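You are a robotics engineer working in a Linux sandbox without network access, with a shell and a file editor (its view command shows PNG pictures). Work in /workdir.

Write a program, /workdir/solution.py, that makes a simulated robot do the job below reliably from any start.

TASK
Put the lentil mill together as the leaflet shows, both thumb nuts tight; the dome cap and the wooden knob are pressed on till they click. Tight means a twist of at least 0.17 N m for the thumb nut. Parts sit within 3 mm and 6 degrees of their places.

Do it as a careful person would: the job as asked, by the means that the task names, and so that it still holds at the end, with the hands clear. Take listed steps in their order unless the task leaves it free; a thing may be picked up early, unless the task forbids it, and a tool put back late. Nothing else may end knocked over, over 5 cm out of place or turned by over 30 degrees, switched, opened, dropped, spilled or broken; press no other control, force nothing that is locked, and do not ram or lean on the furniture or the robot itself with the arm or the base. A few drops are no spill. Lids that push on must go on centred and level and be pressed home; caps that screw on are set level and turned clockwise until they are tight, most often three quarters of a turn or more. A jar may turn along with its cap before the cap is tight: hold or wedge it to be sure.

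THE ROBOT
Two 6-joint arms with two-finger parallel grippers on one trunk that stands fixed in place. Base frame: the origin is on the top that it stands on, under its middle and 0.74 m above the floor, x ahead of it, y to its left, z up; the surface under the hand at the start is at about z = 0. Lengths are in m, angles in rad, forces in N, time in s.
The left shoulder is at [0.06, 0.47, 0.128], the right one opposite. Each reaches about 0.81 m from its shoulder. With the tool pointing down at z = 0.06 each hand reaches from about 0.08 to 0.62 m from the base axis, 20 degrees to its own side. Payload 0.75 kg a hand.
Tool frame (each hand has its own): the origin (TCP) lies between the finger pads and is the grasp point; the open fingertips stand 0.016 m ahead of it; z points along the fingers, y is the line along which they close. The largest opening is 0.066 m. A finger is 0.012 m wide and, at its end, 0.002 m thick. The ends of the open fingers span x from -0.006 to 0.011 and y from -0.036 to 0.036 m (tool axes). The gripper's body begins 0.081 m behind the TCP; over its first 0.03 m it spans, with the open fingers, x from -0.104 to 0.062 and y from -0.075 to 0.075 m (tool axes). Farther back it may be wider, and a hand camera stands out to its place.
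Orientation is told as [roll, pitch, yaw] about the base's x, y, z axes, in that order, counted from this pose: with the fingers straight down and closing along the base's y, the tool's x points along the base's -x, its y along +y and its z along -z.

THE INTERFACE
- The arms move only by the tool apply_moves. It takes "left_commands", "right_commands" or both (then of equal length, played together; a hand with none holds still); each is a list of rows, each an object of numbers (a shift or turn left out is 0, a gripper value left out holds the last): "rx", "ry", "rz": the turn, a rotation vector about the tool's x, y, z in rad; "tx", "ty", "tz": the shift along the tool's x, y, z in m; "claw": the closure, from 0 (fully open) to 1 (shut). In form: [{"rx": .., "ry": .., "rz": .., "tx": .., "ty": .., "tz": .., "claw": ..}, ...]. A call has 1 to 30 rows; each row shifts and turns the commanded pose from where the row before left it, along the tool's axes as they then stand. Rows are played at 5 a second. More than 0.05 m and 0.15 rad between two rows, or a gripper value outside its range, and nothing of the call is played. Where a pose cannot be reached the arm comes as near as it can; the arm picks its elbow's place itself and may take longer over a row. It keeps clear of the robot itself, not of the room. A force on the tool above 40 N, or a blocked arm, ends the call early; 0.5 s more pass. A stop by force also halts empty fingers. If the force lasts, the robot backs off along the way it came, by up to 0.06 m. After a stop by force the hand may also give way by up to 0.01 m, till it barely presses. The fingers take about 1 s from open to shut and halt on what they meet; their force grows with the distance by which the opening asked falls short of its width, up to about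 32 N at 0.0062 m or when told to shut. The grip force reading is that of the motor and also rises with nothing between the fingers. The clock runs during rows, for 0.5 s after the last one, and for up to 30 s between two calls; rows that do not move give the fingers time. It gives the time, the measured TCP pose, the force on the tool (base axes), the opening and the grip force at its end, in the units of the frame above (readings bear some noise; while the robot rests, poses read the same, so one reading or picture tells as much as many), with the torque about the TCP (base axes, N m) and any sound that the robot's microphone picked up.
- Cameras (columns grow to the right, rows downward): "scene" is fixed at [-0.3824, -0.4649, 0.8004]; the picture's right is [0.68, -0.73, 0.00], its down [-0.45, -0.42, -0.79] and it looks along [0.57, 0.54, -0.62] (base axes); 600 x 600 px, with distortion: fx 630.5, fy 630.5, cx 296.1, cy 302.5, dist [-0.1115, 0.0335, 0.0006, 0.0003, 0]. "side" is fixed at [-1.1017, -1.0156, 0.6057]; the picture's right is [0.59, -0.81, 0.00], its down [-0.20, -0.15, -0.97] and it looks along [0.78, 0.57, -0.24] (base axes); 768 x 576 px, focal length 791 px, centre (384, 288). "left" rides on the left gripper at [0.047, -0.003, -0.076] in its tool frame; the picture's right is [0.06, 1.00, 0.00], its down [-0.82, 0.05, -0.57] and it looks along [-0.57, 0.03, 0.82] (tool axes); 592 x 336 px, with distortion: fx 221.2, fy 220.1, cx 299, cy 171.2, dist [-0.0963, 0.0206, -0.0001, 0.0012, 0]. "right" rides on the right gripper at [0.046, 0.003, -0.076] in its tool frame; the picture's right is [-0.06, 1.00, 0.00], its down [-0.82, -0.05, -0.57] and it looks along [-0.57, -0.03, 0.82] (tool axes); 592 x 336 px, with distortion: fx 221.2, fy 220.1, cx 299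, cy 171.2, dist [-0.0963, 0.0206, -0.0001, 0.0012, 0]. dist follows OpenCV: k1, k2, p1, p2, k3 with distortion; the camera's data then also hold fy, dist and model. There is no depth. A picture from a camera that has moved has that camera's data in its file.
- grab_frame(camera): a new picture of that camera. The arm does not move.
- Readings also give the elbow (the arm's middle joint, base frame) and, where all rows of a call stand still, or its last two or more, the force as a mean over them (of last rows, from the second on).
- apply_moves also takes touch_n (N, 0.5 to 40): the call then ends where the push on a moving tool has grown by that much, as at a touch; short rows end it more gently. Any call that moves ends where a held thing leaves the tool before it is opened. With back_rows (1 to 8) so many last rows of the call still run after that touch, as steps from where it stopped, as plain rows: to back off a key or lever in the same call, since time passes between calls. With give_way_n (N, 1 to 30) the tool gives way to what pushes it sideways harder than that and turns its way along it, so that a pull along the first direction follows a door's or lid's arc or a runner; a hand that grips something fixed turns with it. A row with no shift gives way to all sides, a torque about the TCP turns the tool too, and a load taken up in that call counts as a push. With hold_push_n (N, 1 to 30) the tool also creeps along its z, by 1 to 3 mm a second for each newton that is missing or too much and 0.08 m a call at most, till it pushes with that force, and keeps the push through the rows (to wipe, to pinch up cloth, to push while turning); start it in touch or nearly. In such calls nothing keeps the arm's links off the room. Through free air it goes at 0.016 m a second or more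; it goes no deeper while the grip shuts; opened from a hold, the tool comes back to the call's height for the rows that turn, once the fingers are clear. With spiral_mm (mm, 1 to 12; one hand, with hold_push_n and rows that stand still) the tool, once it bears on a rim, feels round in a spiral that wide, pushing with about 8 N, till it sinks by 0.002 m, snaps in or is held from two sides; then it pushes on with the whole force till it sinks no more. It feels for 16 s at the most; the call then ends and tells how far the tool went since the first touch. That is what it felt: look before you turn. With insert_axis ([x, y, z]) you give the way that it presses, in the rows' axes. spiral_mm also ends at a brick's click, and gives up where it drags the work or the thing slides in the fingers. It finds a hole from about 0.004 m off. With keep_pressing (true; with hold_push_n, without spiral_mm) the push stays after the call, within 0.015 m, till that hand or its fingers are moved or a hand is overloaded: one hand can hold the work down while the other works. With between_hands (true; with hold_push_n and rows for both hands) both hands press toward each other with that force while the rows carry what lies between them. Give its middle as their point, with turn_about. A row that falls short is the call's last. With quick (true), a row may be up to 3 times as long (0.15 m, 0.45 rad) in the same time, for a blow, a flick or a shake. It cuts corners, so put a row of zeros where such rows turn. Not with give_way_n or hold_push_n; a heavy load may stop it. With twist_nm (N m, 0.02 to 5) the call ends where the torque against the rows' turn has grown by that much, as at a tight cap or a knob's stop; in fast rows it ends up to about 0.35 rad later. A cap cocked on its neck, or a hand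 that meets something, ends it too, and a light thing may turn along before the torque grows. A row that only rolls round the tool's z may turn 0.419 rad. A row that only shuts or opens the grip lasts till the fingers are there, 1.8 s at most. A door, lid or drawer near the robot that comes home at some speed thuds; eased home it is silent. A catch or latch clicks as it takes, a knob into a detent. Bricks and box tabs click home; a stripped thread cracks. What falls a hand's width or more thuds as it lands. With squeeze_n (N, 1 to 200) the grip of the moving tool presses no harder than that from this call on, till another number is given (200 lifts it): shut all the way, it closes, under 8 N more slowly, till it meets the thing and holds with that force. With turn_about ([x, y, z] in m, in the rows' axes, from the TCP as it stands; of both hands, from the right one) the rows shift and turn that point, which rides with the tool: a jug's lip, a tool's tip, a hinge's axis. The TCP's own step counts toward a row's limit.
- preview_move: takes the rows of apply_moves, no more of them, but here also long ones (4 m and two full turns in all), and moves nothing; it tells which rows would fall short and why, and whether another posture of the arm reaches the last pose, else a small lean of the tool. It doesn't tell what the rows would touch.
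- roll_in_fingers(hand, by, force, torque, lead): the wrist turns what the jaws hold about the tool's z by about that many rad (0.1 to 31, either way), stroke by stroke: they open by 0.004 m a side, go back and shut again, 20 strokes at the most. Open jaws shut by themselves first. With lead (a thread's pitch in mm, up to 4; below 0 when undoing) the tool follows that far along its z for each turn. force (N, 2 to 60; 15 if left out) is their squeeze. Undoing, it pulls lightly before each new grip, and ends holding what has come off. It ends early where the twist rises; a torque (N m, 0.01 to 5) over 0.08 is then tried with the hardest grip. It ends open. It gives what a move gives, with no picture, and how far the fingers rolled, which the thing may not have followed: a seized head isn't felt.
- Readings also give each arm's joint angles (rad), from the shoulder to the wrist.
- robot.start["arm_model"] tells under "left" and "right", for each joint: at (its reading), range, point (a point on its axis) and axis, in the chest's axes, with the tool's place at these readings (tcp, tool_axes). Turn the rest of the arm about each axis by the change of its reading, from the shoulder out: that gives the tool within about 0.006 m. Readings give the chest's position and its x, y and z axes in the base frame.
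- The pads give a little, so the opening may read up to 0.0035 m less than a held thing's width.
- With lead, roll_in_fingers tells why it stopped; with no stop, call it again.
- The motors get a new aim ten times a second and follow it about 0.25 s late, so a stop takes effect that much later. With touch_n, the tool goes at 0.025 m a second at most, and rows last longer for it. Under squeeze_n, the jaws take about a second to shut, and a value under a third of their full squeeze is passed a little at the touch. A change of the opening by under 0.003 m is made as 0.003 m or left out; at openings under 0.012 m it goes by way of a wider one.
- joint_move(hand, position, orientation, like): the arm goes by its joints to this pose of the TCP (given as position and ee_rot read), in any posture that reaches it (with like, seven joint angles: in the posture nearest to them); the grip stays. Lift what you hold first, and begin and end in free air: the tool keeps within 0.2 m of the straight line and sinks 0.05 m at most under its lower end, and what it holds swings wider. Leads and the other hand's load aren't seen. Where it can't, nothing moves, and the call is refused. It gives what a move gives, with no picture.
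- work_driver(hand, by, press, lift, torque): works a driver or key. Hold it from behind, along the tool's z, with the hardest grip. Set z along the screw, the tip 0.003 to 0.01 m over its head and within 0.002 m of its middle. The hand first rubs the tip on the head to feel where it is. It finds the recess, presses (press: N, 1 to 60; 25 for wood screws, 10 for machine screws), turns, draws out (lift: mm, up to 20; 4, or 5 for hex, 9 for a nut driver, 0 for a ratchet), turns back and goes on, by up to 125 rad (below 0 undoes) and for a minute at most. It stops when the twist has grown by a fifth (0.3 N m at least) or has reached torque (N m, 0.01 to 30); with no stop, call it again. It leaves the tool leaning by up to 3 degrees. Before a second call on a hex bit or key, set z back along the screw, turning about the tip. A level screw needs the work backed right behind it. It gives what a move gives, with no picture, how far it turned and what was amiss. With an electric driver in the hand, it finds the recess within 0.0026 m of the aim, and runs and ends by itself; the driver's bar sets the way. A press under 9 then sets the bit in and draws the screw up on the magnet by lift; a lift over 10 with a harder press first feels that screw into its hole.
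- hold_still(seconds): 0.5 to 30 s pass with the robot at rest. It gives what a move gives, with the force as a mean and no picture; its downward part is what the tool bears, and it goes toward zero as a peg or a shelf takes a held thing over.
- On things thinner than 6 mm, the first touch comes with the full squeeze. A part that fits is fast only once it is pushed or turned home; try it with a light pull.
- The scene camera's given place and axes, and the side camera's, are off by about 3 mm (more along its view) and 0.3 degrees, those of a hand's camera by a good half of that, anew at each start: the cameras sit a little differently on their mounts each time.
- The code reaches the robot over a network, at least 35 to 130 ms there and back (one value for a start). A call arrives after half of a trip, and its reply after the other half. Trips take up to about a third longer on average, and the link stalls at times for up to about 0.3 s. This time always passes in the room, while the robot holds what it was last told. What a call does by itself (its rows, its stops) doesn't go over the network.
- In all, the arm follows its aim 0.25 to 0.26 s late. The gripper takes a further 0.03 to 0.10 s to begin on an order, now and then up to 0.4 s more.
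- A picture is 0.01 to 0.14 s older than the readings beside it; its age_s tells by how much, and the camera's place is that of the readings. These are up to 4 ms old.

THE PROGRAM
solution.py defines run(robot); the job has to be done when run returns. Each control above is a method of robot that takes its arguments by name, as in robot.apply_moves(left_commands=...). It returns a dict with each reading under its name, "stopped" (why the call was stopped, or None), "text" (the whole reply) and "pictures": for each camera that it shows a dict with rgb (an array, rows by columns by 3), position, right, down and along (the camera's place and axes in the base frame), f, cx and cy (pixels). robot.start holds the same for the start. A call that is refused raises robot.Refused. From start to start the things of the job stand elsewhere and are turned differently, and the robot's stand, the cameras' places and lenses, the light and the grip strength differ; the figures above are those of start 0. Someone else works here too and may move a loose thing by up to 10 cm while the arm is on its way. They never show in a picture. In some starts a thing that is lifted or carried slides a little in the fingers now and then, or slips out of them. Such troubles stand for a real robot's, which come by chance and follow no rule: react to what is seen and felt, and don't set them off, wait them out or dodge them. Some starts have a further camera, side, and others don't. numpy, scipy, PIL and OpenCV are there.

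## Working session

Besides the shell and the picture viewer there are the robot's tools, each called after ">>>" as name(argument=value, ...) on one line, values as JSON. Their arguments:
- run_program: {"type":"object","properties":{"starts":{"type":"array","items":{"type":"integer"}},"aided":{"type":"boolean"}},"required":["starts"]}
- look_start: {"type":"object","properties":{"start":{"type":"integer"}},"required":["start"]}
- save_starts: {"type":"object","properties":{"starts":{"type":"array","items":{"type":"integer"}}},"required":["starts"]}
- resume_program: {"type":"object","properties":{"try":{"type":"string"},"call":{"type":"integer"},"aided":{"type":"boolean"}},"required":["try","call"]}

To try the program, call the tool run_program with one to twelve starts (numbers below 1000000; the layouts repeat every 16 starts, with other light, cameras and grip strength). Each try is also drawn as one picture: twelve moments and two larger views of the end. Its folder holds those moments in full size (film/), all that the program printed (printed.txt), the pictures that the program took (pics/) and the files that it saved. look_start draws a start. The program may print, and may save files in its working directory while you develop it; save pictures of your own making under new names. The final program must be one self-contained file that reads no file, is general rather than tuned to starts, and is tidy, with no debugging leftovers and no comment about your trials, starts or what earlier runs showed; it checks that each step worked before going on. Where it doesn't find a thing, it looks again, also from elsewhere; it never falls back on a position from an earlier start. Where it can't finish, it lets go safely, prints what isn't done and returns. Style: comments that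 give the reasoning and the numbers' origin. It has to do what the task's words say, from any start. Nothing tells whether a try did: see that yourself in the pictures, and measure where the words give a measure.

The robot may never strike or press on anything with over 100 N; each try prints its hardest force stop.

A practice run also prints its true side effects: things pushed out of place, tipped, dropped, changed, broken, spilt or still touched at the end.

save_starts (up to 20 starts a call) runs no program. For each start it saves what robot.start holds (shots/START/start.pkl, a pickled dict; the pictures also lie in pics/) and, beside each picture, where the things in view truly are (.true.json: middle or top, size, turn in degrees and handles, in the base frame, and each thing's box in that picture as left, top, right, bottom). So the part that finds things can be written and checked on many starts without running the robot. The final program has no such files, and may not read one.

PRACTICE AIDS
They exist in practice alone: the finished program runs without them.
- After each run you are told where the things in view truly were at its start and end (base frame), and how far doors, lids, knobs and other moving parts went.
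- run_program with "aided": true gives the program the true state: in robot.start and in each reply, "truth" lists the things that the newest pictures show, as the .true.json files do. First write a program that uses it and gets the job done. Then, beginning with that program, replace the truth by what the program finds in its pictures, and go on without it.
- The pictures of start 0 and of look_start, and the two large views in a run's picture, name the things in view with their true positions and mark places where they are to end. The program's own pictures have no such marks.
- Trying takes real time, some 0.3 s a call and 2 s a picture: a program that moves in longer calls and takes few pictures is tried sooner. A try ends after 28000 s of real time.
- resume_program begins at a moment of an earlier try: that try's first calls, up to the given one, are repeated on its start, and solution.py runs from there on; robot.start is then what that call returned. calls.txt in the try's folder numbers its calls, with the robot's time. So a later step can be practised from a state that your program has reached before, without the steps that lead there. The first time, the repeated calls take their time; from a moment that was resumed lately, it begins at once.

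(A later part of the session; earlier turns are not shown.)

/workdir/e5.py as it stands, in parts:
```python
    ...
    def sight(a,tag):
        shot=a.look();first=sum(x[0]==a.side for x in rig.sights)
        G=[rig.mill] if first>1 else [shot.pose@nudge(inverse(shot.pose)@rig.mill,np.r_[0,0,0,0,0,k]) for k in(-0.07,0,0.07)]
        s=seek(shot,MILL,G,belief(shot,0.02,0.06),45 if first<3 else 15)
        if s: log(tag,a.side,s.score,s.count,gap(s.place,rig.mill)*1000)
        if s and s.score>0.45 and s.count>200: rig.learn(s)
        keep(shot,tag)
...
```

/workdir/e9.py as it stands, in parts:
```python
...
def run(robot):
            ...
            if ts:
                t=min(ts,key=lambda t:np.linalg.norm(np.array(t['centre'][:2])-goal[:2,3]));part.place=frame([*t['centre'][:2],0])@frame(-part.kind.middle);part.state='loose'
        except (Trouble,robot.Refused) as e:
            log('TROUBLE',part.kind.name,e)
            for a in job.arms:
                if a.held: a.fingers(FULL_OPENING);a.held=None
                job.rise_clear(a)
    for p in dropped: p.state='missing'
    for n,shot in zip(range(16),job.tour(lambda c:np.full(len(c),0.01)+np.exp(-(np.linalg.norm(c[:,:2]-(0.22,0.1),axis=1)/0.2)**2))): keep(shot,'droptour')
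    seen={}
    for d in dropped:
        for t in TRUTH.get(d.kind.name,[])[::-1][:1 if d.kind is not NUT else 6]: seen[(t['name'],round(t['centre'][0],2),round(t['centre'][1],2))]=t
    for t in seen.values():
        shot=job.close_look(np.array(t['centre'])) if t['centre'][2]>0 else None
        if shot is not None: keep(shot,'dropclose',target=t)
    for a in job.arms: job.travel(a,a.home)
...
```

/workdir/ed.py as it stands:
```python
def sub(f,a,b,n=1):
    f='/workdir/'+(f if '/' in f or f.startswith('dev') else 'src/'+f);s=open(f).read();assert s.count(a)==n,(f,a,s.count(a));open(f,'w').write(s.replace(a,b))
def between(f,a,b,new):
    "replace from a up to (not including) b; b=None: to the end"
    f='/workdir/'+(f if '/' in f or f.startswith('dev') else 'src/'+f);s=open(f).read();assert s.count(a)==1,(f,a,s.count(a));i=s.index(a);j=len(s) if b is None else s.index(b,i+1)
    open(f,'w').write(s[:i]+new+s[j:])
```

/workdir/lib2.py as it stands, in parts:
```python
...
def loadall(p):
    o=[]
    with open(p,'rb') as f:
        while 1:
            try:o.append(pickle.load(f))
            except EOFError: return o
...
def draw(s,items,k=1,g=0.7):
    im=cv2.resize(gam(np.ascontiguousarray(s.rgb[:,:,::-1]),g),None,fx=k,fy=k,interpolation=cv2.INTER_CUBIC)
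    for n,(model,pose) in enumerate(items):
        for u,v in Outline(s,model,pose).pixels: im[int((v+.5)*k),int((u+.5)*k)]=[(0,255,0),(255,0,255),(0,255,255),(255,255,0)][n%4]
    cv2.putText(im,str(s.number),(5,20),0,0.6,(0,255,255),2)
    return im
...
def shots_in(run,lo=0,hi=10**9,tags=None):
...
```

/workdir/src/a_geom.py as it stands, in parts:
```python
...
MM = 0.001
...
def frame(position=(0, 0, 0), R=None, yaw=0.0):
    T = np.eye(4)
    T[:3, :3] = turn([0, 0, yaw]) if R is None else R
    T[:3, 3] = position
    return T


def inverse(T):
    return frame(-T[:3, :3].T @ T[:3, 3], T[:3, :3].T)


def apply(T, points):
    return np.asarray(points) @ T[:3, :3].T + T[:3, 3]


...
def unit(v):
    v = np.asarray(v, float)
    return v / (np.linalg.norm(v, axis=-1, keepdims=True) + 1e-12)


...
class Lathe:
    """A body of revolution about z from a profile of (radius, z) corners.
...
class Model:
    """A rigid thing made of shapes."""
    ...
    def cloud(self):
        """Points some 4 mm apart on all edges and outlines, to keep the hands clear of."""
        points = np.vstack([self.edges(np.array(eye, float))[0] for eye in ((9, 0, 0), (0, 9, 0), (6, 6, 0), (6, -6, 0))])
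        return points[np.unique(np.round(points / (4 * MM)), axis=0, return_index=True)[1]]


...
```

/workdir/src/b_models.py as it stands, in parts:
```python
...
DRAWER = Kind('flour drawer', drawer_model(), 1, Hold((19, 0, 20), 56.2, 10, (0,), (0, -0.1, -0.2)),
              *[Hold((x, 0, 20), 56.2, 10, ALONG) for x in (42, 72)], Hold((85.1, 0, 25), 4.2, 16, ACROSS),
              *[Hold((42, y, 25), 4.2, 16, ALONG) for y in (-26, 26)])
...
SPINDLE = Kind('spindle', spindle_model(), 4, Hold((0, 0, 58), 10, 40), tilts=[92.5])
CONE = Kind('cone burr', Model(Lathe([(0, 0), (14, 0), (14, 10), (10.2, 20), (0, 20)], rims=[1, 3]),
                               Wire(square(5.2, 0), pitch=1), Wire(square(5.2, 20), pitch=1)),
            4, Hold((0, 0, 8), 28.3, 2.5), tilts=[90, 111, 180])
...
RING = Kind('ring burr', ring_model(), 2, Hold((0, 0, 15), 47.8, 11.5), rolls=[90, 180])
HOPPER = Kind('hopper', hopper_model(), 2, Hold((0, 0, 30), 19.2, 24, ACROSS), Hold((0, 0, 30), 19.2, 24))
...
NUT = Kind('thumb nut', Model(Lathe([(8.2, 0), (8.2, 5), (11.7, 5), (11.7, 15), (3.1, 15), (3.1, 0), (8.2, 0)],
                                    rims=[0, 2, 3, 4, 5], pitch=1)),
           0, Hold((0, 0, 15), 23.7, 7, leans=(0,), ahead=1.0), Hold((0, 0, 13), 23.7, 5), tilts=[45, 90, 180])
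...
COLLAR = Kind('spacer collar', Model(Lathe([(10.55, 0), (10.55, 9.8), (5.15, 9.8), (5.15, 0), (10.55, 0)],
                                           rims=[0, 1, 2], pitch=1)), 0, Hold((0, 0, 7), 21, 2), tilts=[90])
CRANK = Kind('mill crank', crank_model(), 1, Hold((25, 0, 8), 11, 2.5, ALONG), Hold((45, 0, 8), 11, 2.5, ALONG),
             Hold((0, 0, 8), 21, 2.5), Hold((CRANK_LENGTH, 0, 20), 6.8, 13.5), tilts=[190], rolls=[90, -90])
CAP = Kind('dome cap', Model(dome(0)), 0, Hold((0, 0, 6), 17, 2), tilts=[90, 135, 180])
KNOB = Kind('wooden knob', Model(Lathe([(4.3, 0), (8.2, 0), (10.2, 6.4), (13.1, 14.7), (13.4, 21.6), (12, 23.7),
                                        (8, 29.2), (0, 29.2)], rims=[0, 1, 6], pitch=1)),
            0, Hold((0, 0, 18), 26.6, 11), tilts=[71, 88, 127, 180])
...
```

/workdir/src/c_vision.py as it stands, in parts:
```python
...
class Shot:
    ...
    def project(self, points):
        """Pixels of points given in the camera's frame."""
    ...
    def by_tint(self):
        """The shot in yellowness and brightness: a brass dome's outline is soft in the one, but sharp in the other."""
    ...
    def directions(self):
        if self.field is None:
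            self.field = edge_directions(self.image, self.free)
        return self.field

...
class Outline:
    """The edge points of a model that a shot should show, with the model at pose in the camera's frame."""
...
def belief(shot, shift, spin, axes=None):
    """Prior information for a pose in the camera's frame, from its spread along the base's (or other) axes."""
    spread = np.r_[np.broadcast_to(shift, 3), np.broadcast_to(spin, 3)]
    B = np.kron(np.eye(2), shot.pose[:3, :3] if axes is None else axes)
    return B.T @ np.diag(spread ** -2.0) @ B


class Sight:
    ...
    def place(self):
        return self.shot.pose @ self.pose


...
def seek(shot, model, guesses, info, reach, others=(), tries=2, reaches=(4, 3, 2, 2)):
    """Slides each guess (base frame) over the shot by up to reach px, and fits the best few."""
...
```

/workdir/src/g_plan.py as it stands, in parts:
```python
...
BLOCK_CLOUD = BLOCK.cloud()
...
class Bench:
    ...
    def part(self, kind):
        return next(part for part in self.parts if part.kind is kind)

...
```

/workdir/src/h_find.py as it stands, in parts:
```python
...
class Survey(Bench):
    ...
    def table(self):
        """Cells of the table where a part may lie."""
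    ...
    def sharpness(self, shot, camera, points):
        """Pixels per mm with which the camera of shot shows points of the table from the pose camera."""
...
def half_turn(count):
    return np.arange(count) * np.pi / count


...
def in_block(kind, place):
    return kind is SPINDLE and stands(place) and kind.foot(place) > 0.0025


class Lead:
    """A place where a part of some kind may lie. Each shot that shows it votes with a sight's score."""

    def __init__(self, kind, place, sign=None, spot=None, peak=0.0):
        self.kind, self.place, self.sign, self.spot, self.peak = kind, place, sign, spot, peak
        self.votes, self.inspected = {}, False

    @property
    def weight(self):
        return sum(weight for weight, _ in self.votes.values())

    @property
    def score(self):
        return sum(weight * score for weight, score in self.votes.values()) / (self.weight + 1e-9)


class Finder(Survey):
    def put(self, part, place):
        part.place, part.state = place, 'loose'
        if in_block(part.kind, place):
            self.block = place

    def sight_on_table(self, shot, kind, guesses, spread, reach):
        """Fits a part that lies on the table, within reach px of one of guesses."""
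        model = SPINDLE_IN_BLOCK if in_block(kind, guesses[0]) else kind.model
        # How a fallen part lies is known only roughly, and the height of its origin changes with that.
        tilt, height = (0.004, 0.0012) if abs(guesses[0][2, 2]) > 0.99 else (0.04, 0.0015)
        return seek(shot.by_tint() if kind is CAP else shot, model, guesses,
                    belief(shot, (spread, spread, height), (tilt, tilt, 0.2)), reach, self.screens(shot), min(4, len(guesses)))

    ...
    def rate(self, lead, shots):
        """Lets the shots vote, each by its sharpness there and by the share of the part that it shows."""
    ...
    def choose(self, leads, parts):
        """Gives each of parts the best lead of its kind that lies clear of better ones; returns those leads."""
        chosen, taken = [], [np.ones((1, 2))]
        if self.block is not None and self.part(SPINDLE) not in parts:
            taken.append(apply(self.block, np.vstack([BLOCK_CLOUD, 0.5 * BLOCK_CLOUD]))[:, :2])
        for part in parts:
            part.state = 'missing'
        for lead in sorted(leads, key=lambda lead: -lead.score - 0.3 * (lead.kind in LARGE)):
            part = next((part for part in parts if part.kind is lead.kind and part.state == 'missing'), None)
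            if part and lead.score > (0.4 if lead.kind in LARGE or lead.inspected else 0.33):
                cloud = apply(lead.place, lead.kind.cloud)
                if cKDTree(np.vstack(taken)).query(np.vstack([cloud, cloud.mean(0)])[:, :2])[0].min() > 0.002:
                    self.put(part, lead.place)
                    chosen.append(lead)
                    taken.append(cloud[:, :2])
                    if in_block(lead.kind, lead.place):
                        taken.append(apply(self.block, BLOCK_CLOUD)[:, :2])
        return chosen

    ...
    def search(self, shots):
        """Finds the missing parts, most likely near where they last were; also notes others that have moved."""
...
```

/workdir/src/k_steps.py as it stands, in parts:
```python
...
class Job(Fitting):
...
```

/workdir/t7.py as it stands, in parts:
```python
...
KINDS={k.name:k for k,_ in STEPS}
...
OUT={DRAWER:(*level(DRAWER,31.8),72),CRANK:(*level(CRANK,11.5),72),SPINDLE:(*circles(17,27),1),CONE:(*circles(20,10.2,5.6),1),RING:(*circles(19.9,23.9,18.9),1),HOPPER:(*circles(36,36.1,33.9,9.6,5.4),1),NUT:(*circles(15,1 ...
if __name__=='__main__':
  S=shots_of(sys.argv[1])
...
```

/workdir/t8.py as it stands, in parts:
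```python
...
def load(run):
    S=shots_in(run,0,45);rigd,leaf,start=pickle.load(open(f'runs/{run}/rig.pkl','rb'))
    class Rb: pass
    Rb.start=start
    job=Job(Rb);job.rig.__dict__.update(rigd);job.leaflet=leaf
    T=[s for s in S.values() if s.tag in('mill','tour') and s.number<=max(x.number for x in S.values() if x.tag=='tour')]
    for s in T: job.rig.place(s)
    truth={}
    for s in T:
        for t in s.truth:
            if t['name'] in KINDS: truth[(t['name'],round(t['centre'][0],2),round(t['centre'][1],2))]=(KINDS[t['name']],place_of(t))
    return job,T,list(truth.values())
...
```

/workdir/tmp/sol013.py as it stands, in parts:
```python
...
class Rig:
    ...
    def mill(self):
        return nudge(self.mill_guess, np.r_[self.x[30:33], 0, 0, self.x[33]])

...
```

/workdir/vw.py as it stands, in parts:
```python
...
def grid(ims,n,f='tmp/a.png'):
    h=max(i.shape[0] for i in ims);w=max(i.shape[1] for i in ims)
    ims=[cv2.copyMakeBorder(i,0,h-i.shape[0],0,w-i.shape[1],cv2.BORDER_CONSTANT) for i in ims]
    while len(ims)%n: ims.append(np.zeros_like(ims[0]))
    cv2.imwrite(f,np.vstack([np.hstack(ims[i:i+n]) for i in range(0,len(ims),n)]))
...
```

```bash
cd /workdir && export OPENBLAS_NUM_THREADS=1 && python3 - <<'E'
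from ed import *
between('h_find.py',"        chosen, taken = [], [np.ones((1, 2))]","        for part in parts:\n            part.state","""        chosen, taken = [], [np.ones((1, 2))]
        if self.block is not None and self.part(SPINDLE) not in parts:
            taken.append(footprint(apply(self.block, BLOCK_CLOUD)))
""")
between('h_find.py',"                cloud = apply(lead.place, lead.kind.cloud)\n                if cKD","        return chosen","""                cloud = apply(lead.place, lead.kind.cloud)
                if cKDTree(np.vstack(taken)).query(footprint(cloud))[0].min() > 0.002:
                    self.put(part, lead.place)
                    chosen.append(lead)
                    taken.append(footprint(apply(self.block, BLOCK_CLOUD) if in_block(lead.kind, lead.place) else cloud))
""")
sub('h_find.py',"class Lead:",'''def footprint(cloud):
    """Points that fill what a part covers of the table."""
    middle = cloud[:, :2].mean(0)
    return np.vstack([middle + share * (cloud[:, :2] - middle) for share in (1, 0.8, 0.6, 0.4, 0.2)])


class Lead:''')
E
cat > p3.py <<'E'
from lib2 import *
import lib2,time
from t7 import KINDS
lib2.keep=lambda *a,**k:None
lib2.log_found=lambda c,s:None
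def nm(k): return k.name.split()[-1 if k not in(CONE,RING) else 0][:4]
def tilt(p): return round(np.degrees(np.arccos(np.clip(p[2,2],-1,1))))
def setup(run,S):
    rigd,leaf,start=pickle.load(open(f'runs/{run}/rig.pkl','rb'))
    class Rb: pass
    Rb.start=start
    job=Job(Rb);job.rig.__dict__.update(rigd);job.leaflet=leaf
    for s in S: job.rig.place(s)
    m=[t for s in S for t in s.truth if t['name'] in('lentil mill','mill body','mill')or 'mill' in t['name'] and 'crank' not in t['name']]
    y=min((0.07,0.12,0.17),key=lambda y:abs(y-job.rig.mill[1,3]));off=job.rig.mill[:3,3]-(0.345,y,0)
    truth={}
    for s in S:
        for t in s.truth:
            if t['name'] in KINDS: truth[(t['name'],round(t['centre'][0],2),round(t['centre'][1],2))]=t
    return job,list(truth.values()),off*(1,1,0)
def pose(t,off):
    k=KINDS[t['name']];dy,dx={DRAWER:(90,-32),RING:(90,0),CRANK:(0,-31)}.get(k,(0,0))
    z=0 if k is not SPINDLE else t['centre'][2]-0.042
    return frame(np.array([*t['centre'][:2],z])+off,yaw=np.radians(t['yaw']+dy))@frame((dx*MM,0,0))
def test(job,truth,off,T,C,t,others):
    k=KINDS[t['name']]
    for p in job.parts: p.state='gone';p.tumbled=False
    job.block=None
    me=job.part(k);me.state='missing';me.tumbled=True;c=np.array(t['centre'])+off;me.place=frame(c*(1,1,0))
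    for o in others:
        p=next((p for p in job.parts if p.kind is KINDS[o['name']] and p.state=='gone'),None)
        if p: job.put(p,pose(o,off))
    order=sorted(T,key=lambda s:-job.sharpness(s,s.pose,c[None])[0]);order=[order[i] for i in(2,0,1,3,4,5) if i<len(order)]
    it=iter(order);used=[]
    def tour(w,s):
        for x in it: used.append(x);yield x
    job.tour=tour;cl=[]
    def close(p):
        s=max(C+order,key=lambda s:job.sharpness(s,s.pose,p[None])[0]);cl.append(s.number)
        return s if s not in used else None
    job.close_look=close;L=[];ch=job.choose
    def choose(leads,parts): L[:]=leads;return Job.choose(job,leads,parts)
    job.choose=choose;job.rate=lambda l,s:Job.rate(job,l,s) if l.sign else None
    t0=time.time()
    try: job.search([])
    except Trouble: pass
    mine=[p for p in job.parts if p.kind is k and p.state=='loose'];mid=lambda p:(lambda cl:(cl.min(0)+cl.max(0))/2)(apply(p,k.cloud))
    best={}
    for l in L:
        if l.sign and l.kind is k:
            d=np.hypot(*(mid(l.place)-c)[:2]);key=tilt(l.sign.poses[0]) if d<0.015 else 'far'
            if l.score>best.get(key,(0,))[0]: best[key]=(round(l.score,2),tilt(l.place))
    print(nm(k),t['tilt'],'->',(tilt(me.place),round(np.hypot(*(mid(me.place)-c)[:2])*1e3)) if me.state=='loose' else None,len(used),len(cl),' '.join(f'{a}:{b[0]}' for a,b in best.items()),round(time.time()-t0),flush=True)
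if __name__=='__main__':
  for run in sys.argv[1:]:
    S=list(shots_in(run,tags=('droptour','dropclose')).values());job,truth,off=setup(run,S)
    T=[s for s in S if s.tag=='droptour'];C=[s for s in S if s.tag=='dropclose'];print(run,len(T),len(C))
    for t in truth:
        if KINDS[t['name']] not in (DRAWER,HOPPER): test(job,truth,off,T,C,t,[o for o in truth if o is not t])
E
(python3 p3.py 022_start65 022_start41 > tmp/o1 2>&1 &  python3 p3.py 022_start38 022_start42 > tmp/o2 2>&1; wait); cat tmp/o1 tmp/o2 | cut -c1-200
```

```text
022_start65 16 1
spin 0 -> (0, 0) 6 0 far:0.2 0:0.58 22
cone 0 -> (0, 0) 6 0 0:0.79 far:0.59 111:0.4 180:0.39 90:0.47 18
ring 0 -> (0, 0) 6 0 0:0.65 180:0.38 16
coll 0 -> (0, 0) 5 1 0:0.66 far:0.55 14
cran 0 -> (0, 0) 2 1 0:0.63 170:0.45 90:0.3 20
nut 43 -> (0, 65) 6 0 far:0.67 45:0.69 180:0.31 0:0.38 90:0.35 18
nut 0 -> (0, 65) 6 1 0:0.66 far:0.59 45:0.52 180:0.36 21
cap 180 -> (0, 6) 1 2 0:0.59 far:0.37 90:0.43 135:0.46 180:0.58 8
knob 180 -> (180, 1) 5 1 far:0.38 0:0.35 71:0.42 88:0.41 127:0.39 180:0.65 16
022_start41 16 1
spin 0 -> (0, 1) 3 1 far:0.27 92:0.22 0:0.65 10
cone 0 -> (0, 1) 1 2 far:0.52 0:0.79 90:0.39 111:0.41 180:0.38 9
ring 0 -> (0, 1) 1 1 0:0.6 180:0.36 4
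coll 0 -> (0, 0) 1 2 0:0.75 far:0.6 7
cran 169 -> (169, 2) 1 1 0:0.46 170:0.58 far:0.35 10
nut 0 -> (0, 0) 1 1 0:0.72 45:0.51 far:0.35 180:0.41 90:0.37 4
nut 0 -> (0, 278) 1 0 0:0.66 far:0.53 45:0.5 90:0.32 180:0.37 3
cap 0 -> (0, 1) 1 2 0:0.64 far:0.52 90:0.59 135:0.42 180:0.49 6
knob 180 -> (180, 0) 1 2 far:0.53 0:0.35 71:0.43 88:0.42 127:0.4 180:0.7 10
022_start38 16 1
spin 0 -> (0, 1) 6 0 far:0.31 0:0.68 23
cone 0 -> (0, 2) 6 0 0:0.78 90:0.39 far:0.52 111:0.37 180:0.37 19
ring 0 -> (0, 1) 6 0 0:0.72 180:0.32 far:0.26 17
coll 90 -> (90, 1) 6 0 far:0.44 90:0.74 16
cran 0 -> None 6 0 0:0.57 far:0.36 170:0.34 90:0.29 36
nut 0 -> (0, 41) 6 0 0:0.71 far:0.73 45:0.53 90:0.29 180:0.44 17
nut 180 -> (0, 2) 6 1 0:0.74 45:0.53 far:0.69 90:0.41 180:0.64 19
cap 0 -> (0, 1) 6 0 far:0.59 0:0.72 90:0.54 135:0.48 180:0.5 18
knob 71 -> (74, 2) 6 0 0:0.25 far:0.48 71:0.73 88:0.65 127:0.44 180:0.31 19
022_start42 16 1
spin 0 -> (0, 2) 2 1 far:0.29 0:0.67 11
cone 0 -> (0, 3) 1 2 far:0.39 0:0.87 90:0.45 111:0.45 180:0.48 9
ring 0 -> (0, 2) 1 1 0:0.72 180:0.47 5
coll 0 -> (0, 3) 1 2 0:0.76 far:0.58 90:0.28 8
cran 0 -> (0, 4) 2 1 far:0.44 90:0.37 0:0.64 170:0.49 16
nut 0 -> (0, 98) 1 2 far:0.72 0:0.67 45:0.57 180:0.38 9
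nut 0 -> (0, 2) 1 1 0:0.72 far:0.68 45:0.56 180:0.38 5
cap 0 -> (0, 3) 1 1 0:0.7 90:0.55 far:0.54 135:0.37 180:0.45 5
knob 0 -> (0, 3) 1 3 0:0.64 far:0.58 71:0.38 88:0.36 127:0.37 12
```

```bash
cd /workdir && export OPENBLAS_NUM_THREADS=1 && cat > p4.py <<'E'
from p3 import *
ims=[]
for a in sys.argv[1:]:
    run,name,tl=a.split(':');run='022_start'+run
    S=list(shots_in(run,tags=('droptour','dropclose')).values());job,truth,off=setup(run,S)
    t=[t for t in truth if name in t['name'] and t['tilt']==int(tl)][0];c=np.array(t['centre'])+off;k=KINDS[t['name']]
    for s in sorted(S,key=lambda s:-job.sharpness(s,s.pose,c[None])[0])[:5]:
        p=apply(inverse(s.pose),c);u,v=s.project(p).astype(int);im=cv2.copyMakeBorder(draw(s,[],4),120,120,120,120,0)[4*v:4*v+240,4*u:4*u+240].copy()
        e=s.pose[:3,3]-c;cv2.putText(im,'%d %.0fmm %.0fdeg'%(s.number,np.linalg.norm(e)*1e3,np.degrees(np.arccos(unit(e)[2]))),(2,14),0,0.5,(0,255,255),1);ims.append(im)
grid(ims,5)
E
python3 p4.py 38:nut:180 38:nut:0 65:cap:180 41:cap:0
```

```text
(no output)
```

View /workdir/tmp/a.png

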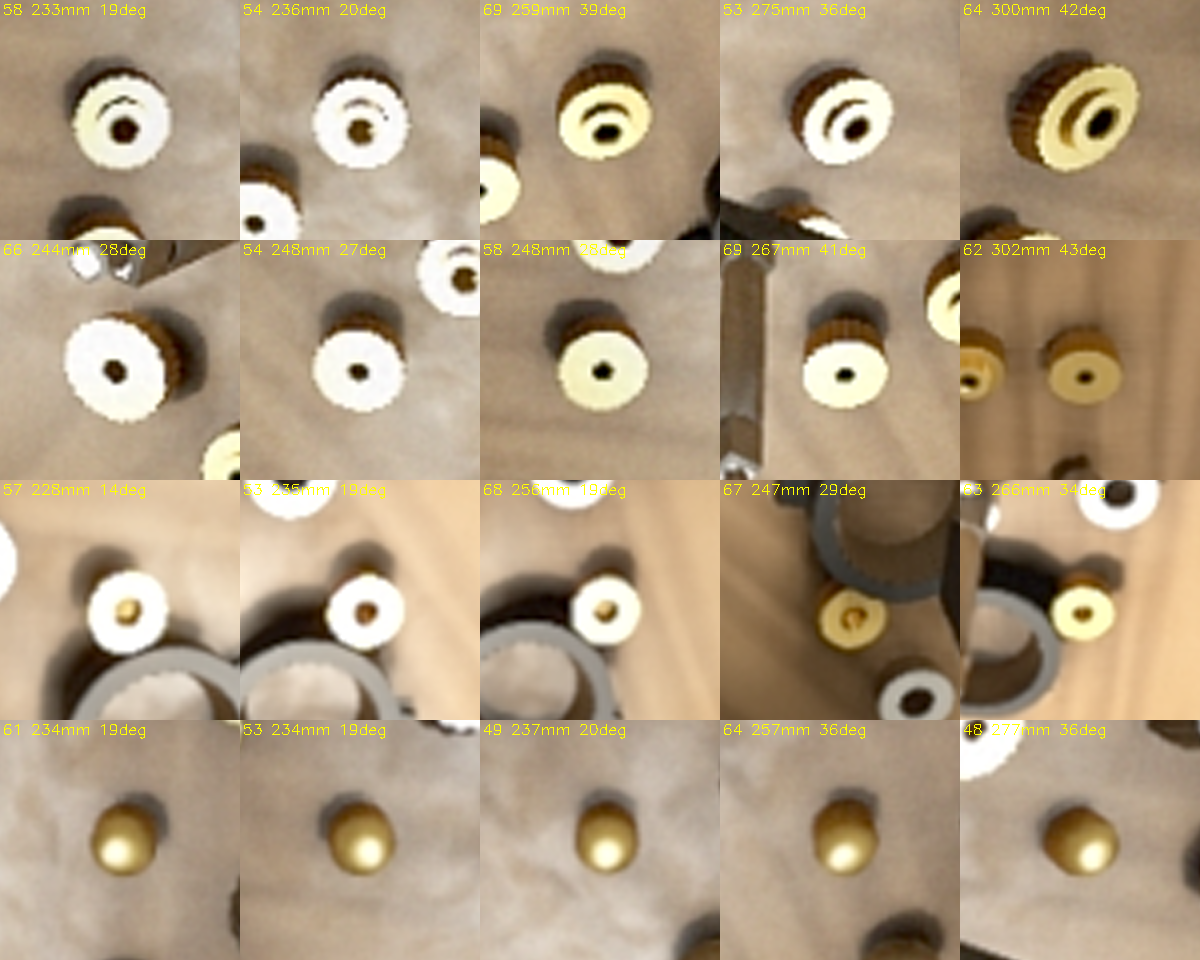

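```bash
cd /workdir && export OPENBLAS_NUM_THREADS=1 && cat > p5.py <<'E'
from p3 import *
def recall(sight,model):
    shot=sight.shot;o=Outline(shot,model,sight.pose)
    m=np.zeros(shot.free.shape,np.uint8);cv2.fillConvexPoly(m,cv2.convexHull(np.round(o.pixels).astype(np.int32)),1)
    v,u=np.nonzero(m);s=np.linalg.norm(shot.directions()[v,u],axis=1)**2
    d=cKDTree(o.pixels).query(np.c_[u,v])[0]
    return s@np.exp(-(d/1.6)**2)/s.sum(), s@np.exp(-(d/1.6)**2)
def fits(job,s,k,c):
    out=[]
    for r in k.rests:
        g=[frame(c*(1,1,0),yaw=y)@r for y in (2*half_turn(12) if abs(r[2,2])<.99 else half_turn(6) if k.fold else (0,))]
        x=job.sight_on_table(s,k,g,0.004,6)
        out.append((x.score,x.count,*recall(x,k.model)) if x and x.count>12 else (0,0,0,0))
    return np.array(out)
for run in sys.argv[1:]:
    S=list(shots_in(run,tags=('droptour','dropclose')).values());job,truth,off=setup(run,S)
    for t in truth:
        k=KINDS[t['name']];c=np.array(t['centre'])+off
        if k in(NUT,CAP,KNOB,CONE,COLLAR):
            F=np.array([fits(job,s,k,c) for s in sorted(S,key=lambda s:-job.sharpness(s,s.pose,c[None])[0])[:3]])
            T=[tilt(r) for r in k.rests];i=np.argmin([abs(x-t['tilt']) for x in T])
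            def margin(m): 
                return ' '.join('%5.2f'%(r[i]/np.delete(r,i).max()) for r in m)
            print(nm(k),str(t['tilt']).ljust(3),'score',margin(F[...,0]),'| sum',margin(F[...,1]*(F[...,0]-0.25)),'| F',margin(F[...,0]*F[...,2]),'| abs',margin(F[...,0]*F[...,3]),flush=True)
E
(python3 p5.py 022_start65 022_start41 > tmp/o1 2>&1 &  python3 p5.py 022_start38 022_start42 > tmp/o2 2>&1; wait); cat tmp/o1 tmp/o2 | sort | cut -c1-200
```

```text
cap 0   score  1.05  1.18  0.94 | sum  1.15  1.44  1.05 | F  1.01  1.14  0.89 | abs  0.91  1.05  0.87
cap 0   score  1.20  1.07  1.23 | sum  0.86  0.71  1.46 | F  0.96  0.79  1.15 | abs  0.87  0.71  1.01
cap 0   score  1.35  1.08  1.07 | sum  1.05  0.80  0.98 | F  0.87  0.79  0.87 | abs  0.84  0.74  0.85
cap 180 score  0.79  0.60  0.78 | sum  1.01  0.55  1.01 | F  1.18  0.89  1.10 | abs  1.14  0.87  1.14
coll 0   score  1.79  1.53  2.23 | sum  3.17  2.50  6.63 | F  2.61  2.30  2.97 | abs  3.67  3.43  3.77
coll 0   score  2.00  2.07  1.97 | sum  5.08  5.67  4.40 | F  2.67  2.68  2.39 | abs  3.34  3.39  2.76
coll 0   score  2.49  2.48  2.23 | sum  5.42 12.40  6.27 | F  3.94  3.42  2.90 | abs  5.88  4.55  3.72
coll 90  score  3.56  2.22  2.28 | sum -36.76  2.78  6.15 | F  2.75  1.46  1.73 | abs  2.04  0.82  1.09
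cone 0   score  1.52  1.50  1.72 | sum  2.30  2.11  2.39 | F  2.65  1.95  1.98 | abs  2.36  1.87  1.90
cone 0   score  1.54  1.72  1.54 | sum  2.34  2.75  2.13 | F  2.57  2.65  1.69 | abs  2.32  2.58  1.65
cone 0   score  1.56  1.77  1.82 | sum  2.74  2.92  3.02 | F  2.71  2.63  2.52 | abs  2.35  2.26  2.18
cone 0   score  1.67  1.68  1.74 | sum  3.56  2.59  2.84 | F  3.16  2.42  2.18 | abs  2.90  2.34  2.22
knob 0   score  1.26  1.54  1.46 | sum  1.69  2.13  2.34 | F  1.80  1.79  1.61 | abs  1.73  1.50  1.53
knob 180 score  1.50  1.58  1.35 | sum  2.54  2.38  1.96 | F  2.49  2.27  1.83 | abs  1.66  1.87  1.95
knob 180 score  1.53  1.51  1.34 | sum  2.61  2.43  1.87 | F  2.30  2.10  1.87 | abs  1.61  1.58  1.42
knob 71  score  1.28  1.53  1.29 | sum  1.23  2.21  1.58 | F  1.35  1.98  1.50 | abs  1.29  1.95  1.62
nut 0   score  0.97  1.01  1.10 | sum  0.96  1.01  1.15 | F  0.98  1.02  1.12 | abs  1.05  1.08  1.10
nut 0   score  1.32  1.23  1.05 | sum  1.05  1.21  1.07 | F  1.55  1.53  1.05 | abs  1.25  1.33  1.19
nut 0   score  1.34  1.55  1.59 | sum  1.56  2.06  2.21 | F  1.37  1.63  1.89 | abs  1.49  1.79  1.99
nut 0   score  1.35  1.03  1.22 | sum  1.60  1.03  1.37 | F  1.32  1.02  1.24 | abs  1.61  1.10  1.33
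nut 0   score  1.50  1.53  1.33 | sum  1.53  1.58  1.33 | F  1.67  1.54  1.49 | abs  1.62  1.68  1.42
nut 0   score  1.51  1.14  1.07 | sum  1.68  1.29  1.12 | F  1.77  1.22  1.09 | abs  1.68  1.25  1.23
nut 180 score  0.85  0.86  0.89 | sum  1.10  1.11  1.11 | F  0.98  0.96  1.01 | abs  0.94  0.90  0.98
nut 43  score  1.35  1.82  1.53 | sum  2.05  2.89  2.20 | F  1.91  2.07  1.52 | abs  1.11  2.17  1.29
```

```bash
cd /workdir && export OPENBLAS_NUM_THREADS=1 && cat > p6.py <<'E'
from p3 import *
import itertools
run='022_start38'
S=list(shots_in(run,tags=('droptour','dropclose')).values());job,truth,off=setup(run,S)
t=[t for t in truth if 'nut' in t['name'] and t['tilt']==180][0];c=np.array(t['centre'])+off
S=sorted(S,key=lambda s:-job.sharpness(s,s.pose,c[None])[0])[:7]
def nut(rn,hn,rh): return Model(Lathe([(rn,0),(rn,hn),(11.7,hn),(11.7,15),(3.1,15),(3.1,2),(rh,0),(rn,0)],rims=[0,1,2,3,4,6],pitch=1))
g=frame(c*(1,1,0))@NUT.rests[3];R=[]
for p in itertools.product((5.5,6,6.5,7,7.5,8.2),(3,4,5,6),(3.2,3.7,4.2)):
    m=nut(*p);R.append((np.mean([seek(s,m,[g],belief(s,(.004,.004,.0012),(.004,.004,.2)),4).score for s in S]),p))
R.sort(reverse=True);print(R[:6])
m=nut(*R[0][1]);ims=[]
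for s in S[:5]:
    x=seek(s,m,[g],belief(s,(.004,.004,.0012),(.004,.004,.2)),4);u,v=s.project(x.pose[:3,3]).astype(int)
    ims.append(cv2.copyMakeBorder(draw(s,[(m,x.pose)],6),120,120,120,120,0)[6*v:6*v+240,6*u:6*u+240])
for n,s in shots_in('021_start24',70,77).items():
    tt=[t for t in s.truth if 'nut' in t['name'] and t['tilt']>30]
    if tt:
        u,v=s.project(apply(inverse(s.pose),tt[0]['centre'])).astype(int);print(n,tt[0]['tilt'],s.tag)
        ims.append(cv2.copyMakeBorder(draw(s,[],3),120,120,120,120,0)[3*v:3*v+240,3*u:3*u+240])
grid([i for i in ims if i.shape[:2]==(240,240)],5)
E
python3 p6.py
```

```text
[(np.float64(0.7159528591268389), (7, 5, 3.2)), (np.float64(0.7044264951067791), (7, 5, 3.7)), (np.float64(0.703328591009878), (6.5, 5, 3.2)), (np.float64(0.6917438821194265), (6.5, 5, 3.7)), (np.float64(0.6841172027451007), (7, 4, 3.2)), (np.float64(0.678633668668894), (6.5, 4, 3.2))]
70 180 tour
71 180 loose
72 180 held
73 179 held
74 179 held
75 90 after
76 90 loose
77 90 tour
```

View /workdir/tmp/a.png

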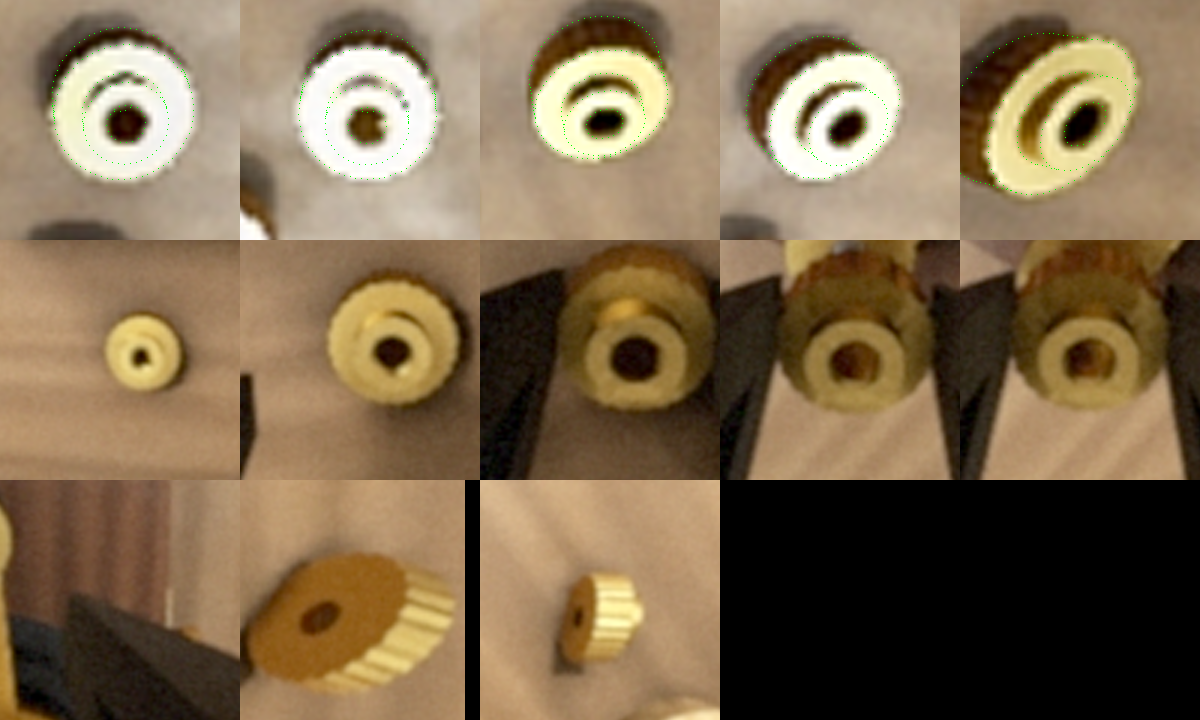

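```bash
cd /workdir && export OPENBLAS_NUM_THREADS=1 && cat > p7.py <<'E'
from p3 import *
import itertools
def nut(rn,hn,rh): return Model(Lathe([(rn,0),(rn,hn),(11.7,hn),(11.7,15),(3.1,15),(3.1,2),(rh,0),(rn,0)],rims=[0,1,2,3,4,6],pitch=1))
SG={n:p for n,tag,nm_,p,sc in loadall('runs/021_start24/sights.pkl') if tag in('loose','held') and 71<=n<=72}
S=shots_in('021_start24',71,72);R=[]
for p in itertools.product((6.5,6.8,7.1,7.4),(4.5,5,5.5),(3.1,3.4,3.7)):
    m=nut(*p);R.append((np.mean([seek(s,m,[frame((s.pose@SG[n])[:3,3]*(1,1,0))@NUT.rests[3]],belief(s,(.004,.004,.002),(.01,.01,.2)),10).score for n,s in S.items()]),p))
R.sort(reverse=True);print(R[:4])
run='022_start65'
S=list(shots_in(run,tags=('droptour','dropclose')).values());job,truth,off=setup(run,S)
t=[t for t in truth if 'cap' in t['name'] and t['tilt']==180][0];c=np.array(t['centre'])+off
S=sorted(S,key=lambda s:-job.sharpness(s,s.pose,c[None])[0])[:6]
g=frame(c*(1,1,0))@CAP.rests[3]
for tint in(0,1):
  R=[]
  for rh,ro in itertools.product((2.4,2.7,3,3.3),(8.3,8.5,8.8)):
    m=Model(Lathe([(rh,0),(ro,0),(ro,8.6),(8,10.4),(6.8,12.8),(3.8,14.5),(0,15)],rims=[0,1],pitch=.7))
    R.append((np.mean([seek(s.by_tint() if tint else s,m,[g],belief(s,(.004,.004,.0012),(.004,.004,.2)),4).score for s in S]).round(2),rh,ro))
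  print(tint,sorted(R,reverse=True)[:3])
ims=[]
for s in S[:5]:
  for r in (CAP.rests[3],CAP.rests[0]):
    x=job.sight_on_table(s,CAP,[frame(c*(1,1,0))@r],0.004,6);u,v=s.project(x.pose[:3,3]).astype(int);print(round(x.score,2),x.count,end='; ')
    ims.append(cv2.copyMakeBorder(draw(s,[(CAP.model,x.pose)],6),120,120,120,120,0)[6*v:6*v+240,6*u:6*u+240])
grid(ims[::2]+ims[1::2],5)
E
python3 p7.py
```

```text
[(np.float64(0.648607305428882), (6.8, 5, 3.7)), (np.float64(0.6403695724001244), (6.8, 5.5, 3.7)), (np.float64(0.6217800810819245), (6.8, 5.5, 3.4)), (np.float64(0.6216208035193421), (7.1, 5, 3.7))]
0 [(np.float64(0.67), 3, 8.8), (np.float64(0.67), 2.7, 8.8), (np.float64(0.64), 3.3, 8.8)]
1 [(np.float64(0.67), 2.7, 8.8), (np.float64(0.67), 2.4, 8.8), (np.float64(0.64), 3, 8.8)]
0.51 162; 0.6 101; 0.4 163; 0.56 106; 0.57 163; 0.73 107; 0.65 169; 0.56 111; 0.62 178; 0.65 109; 
```

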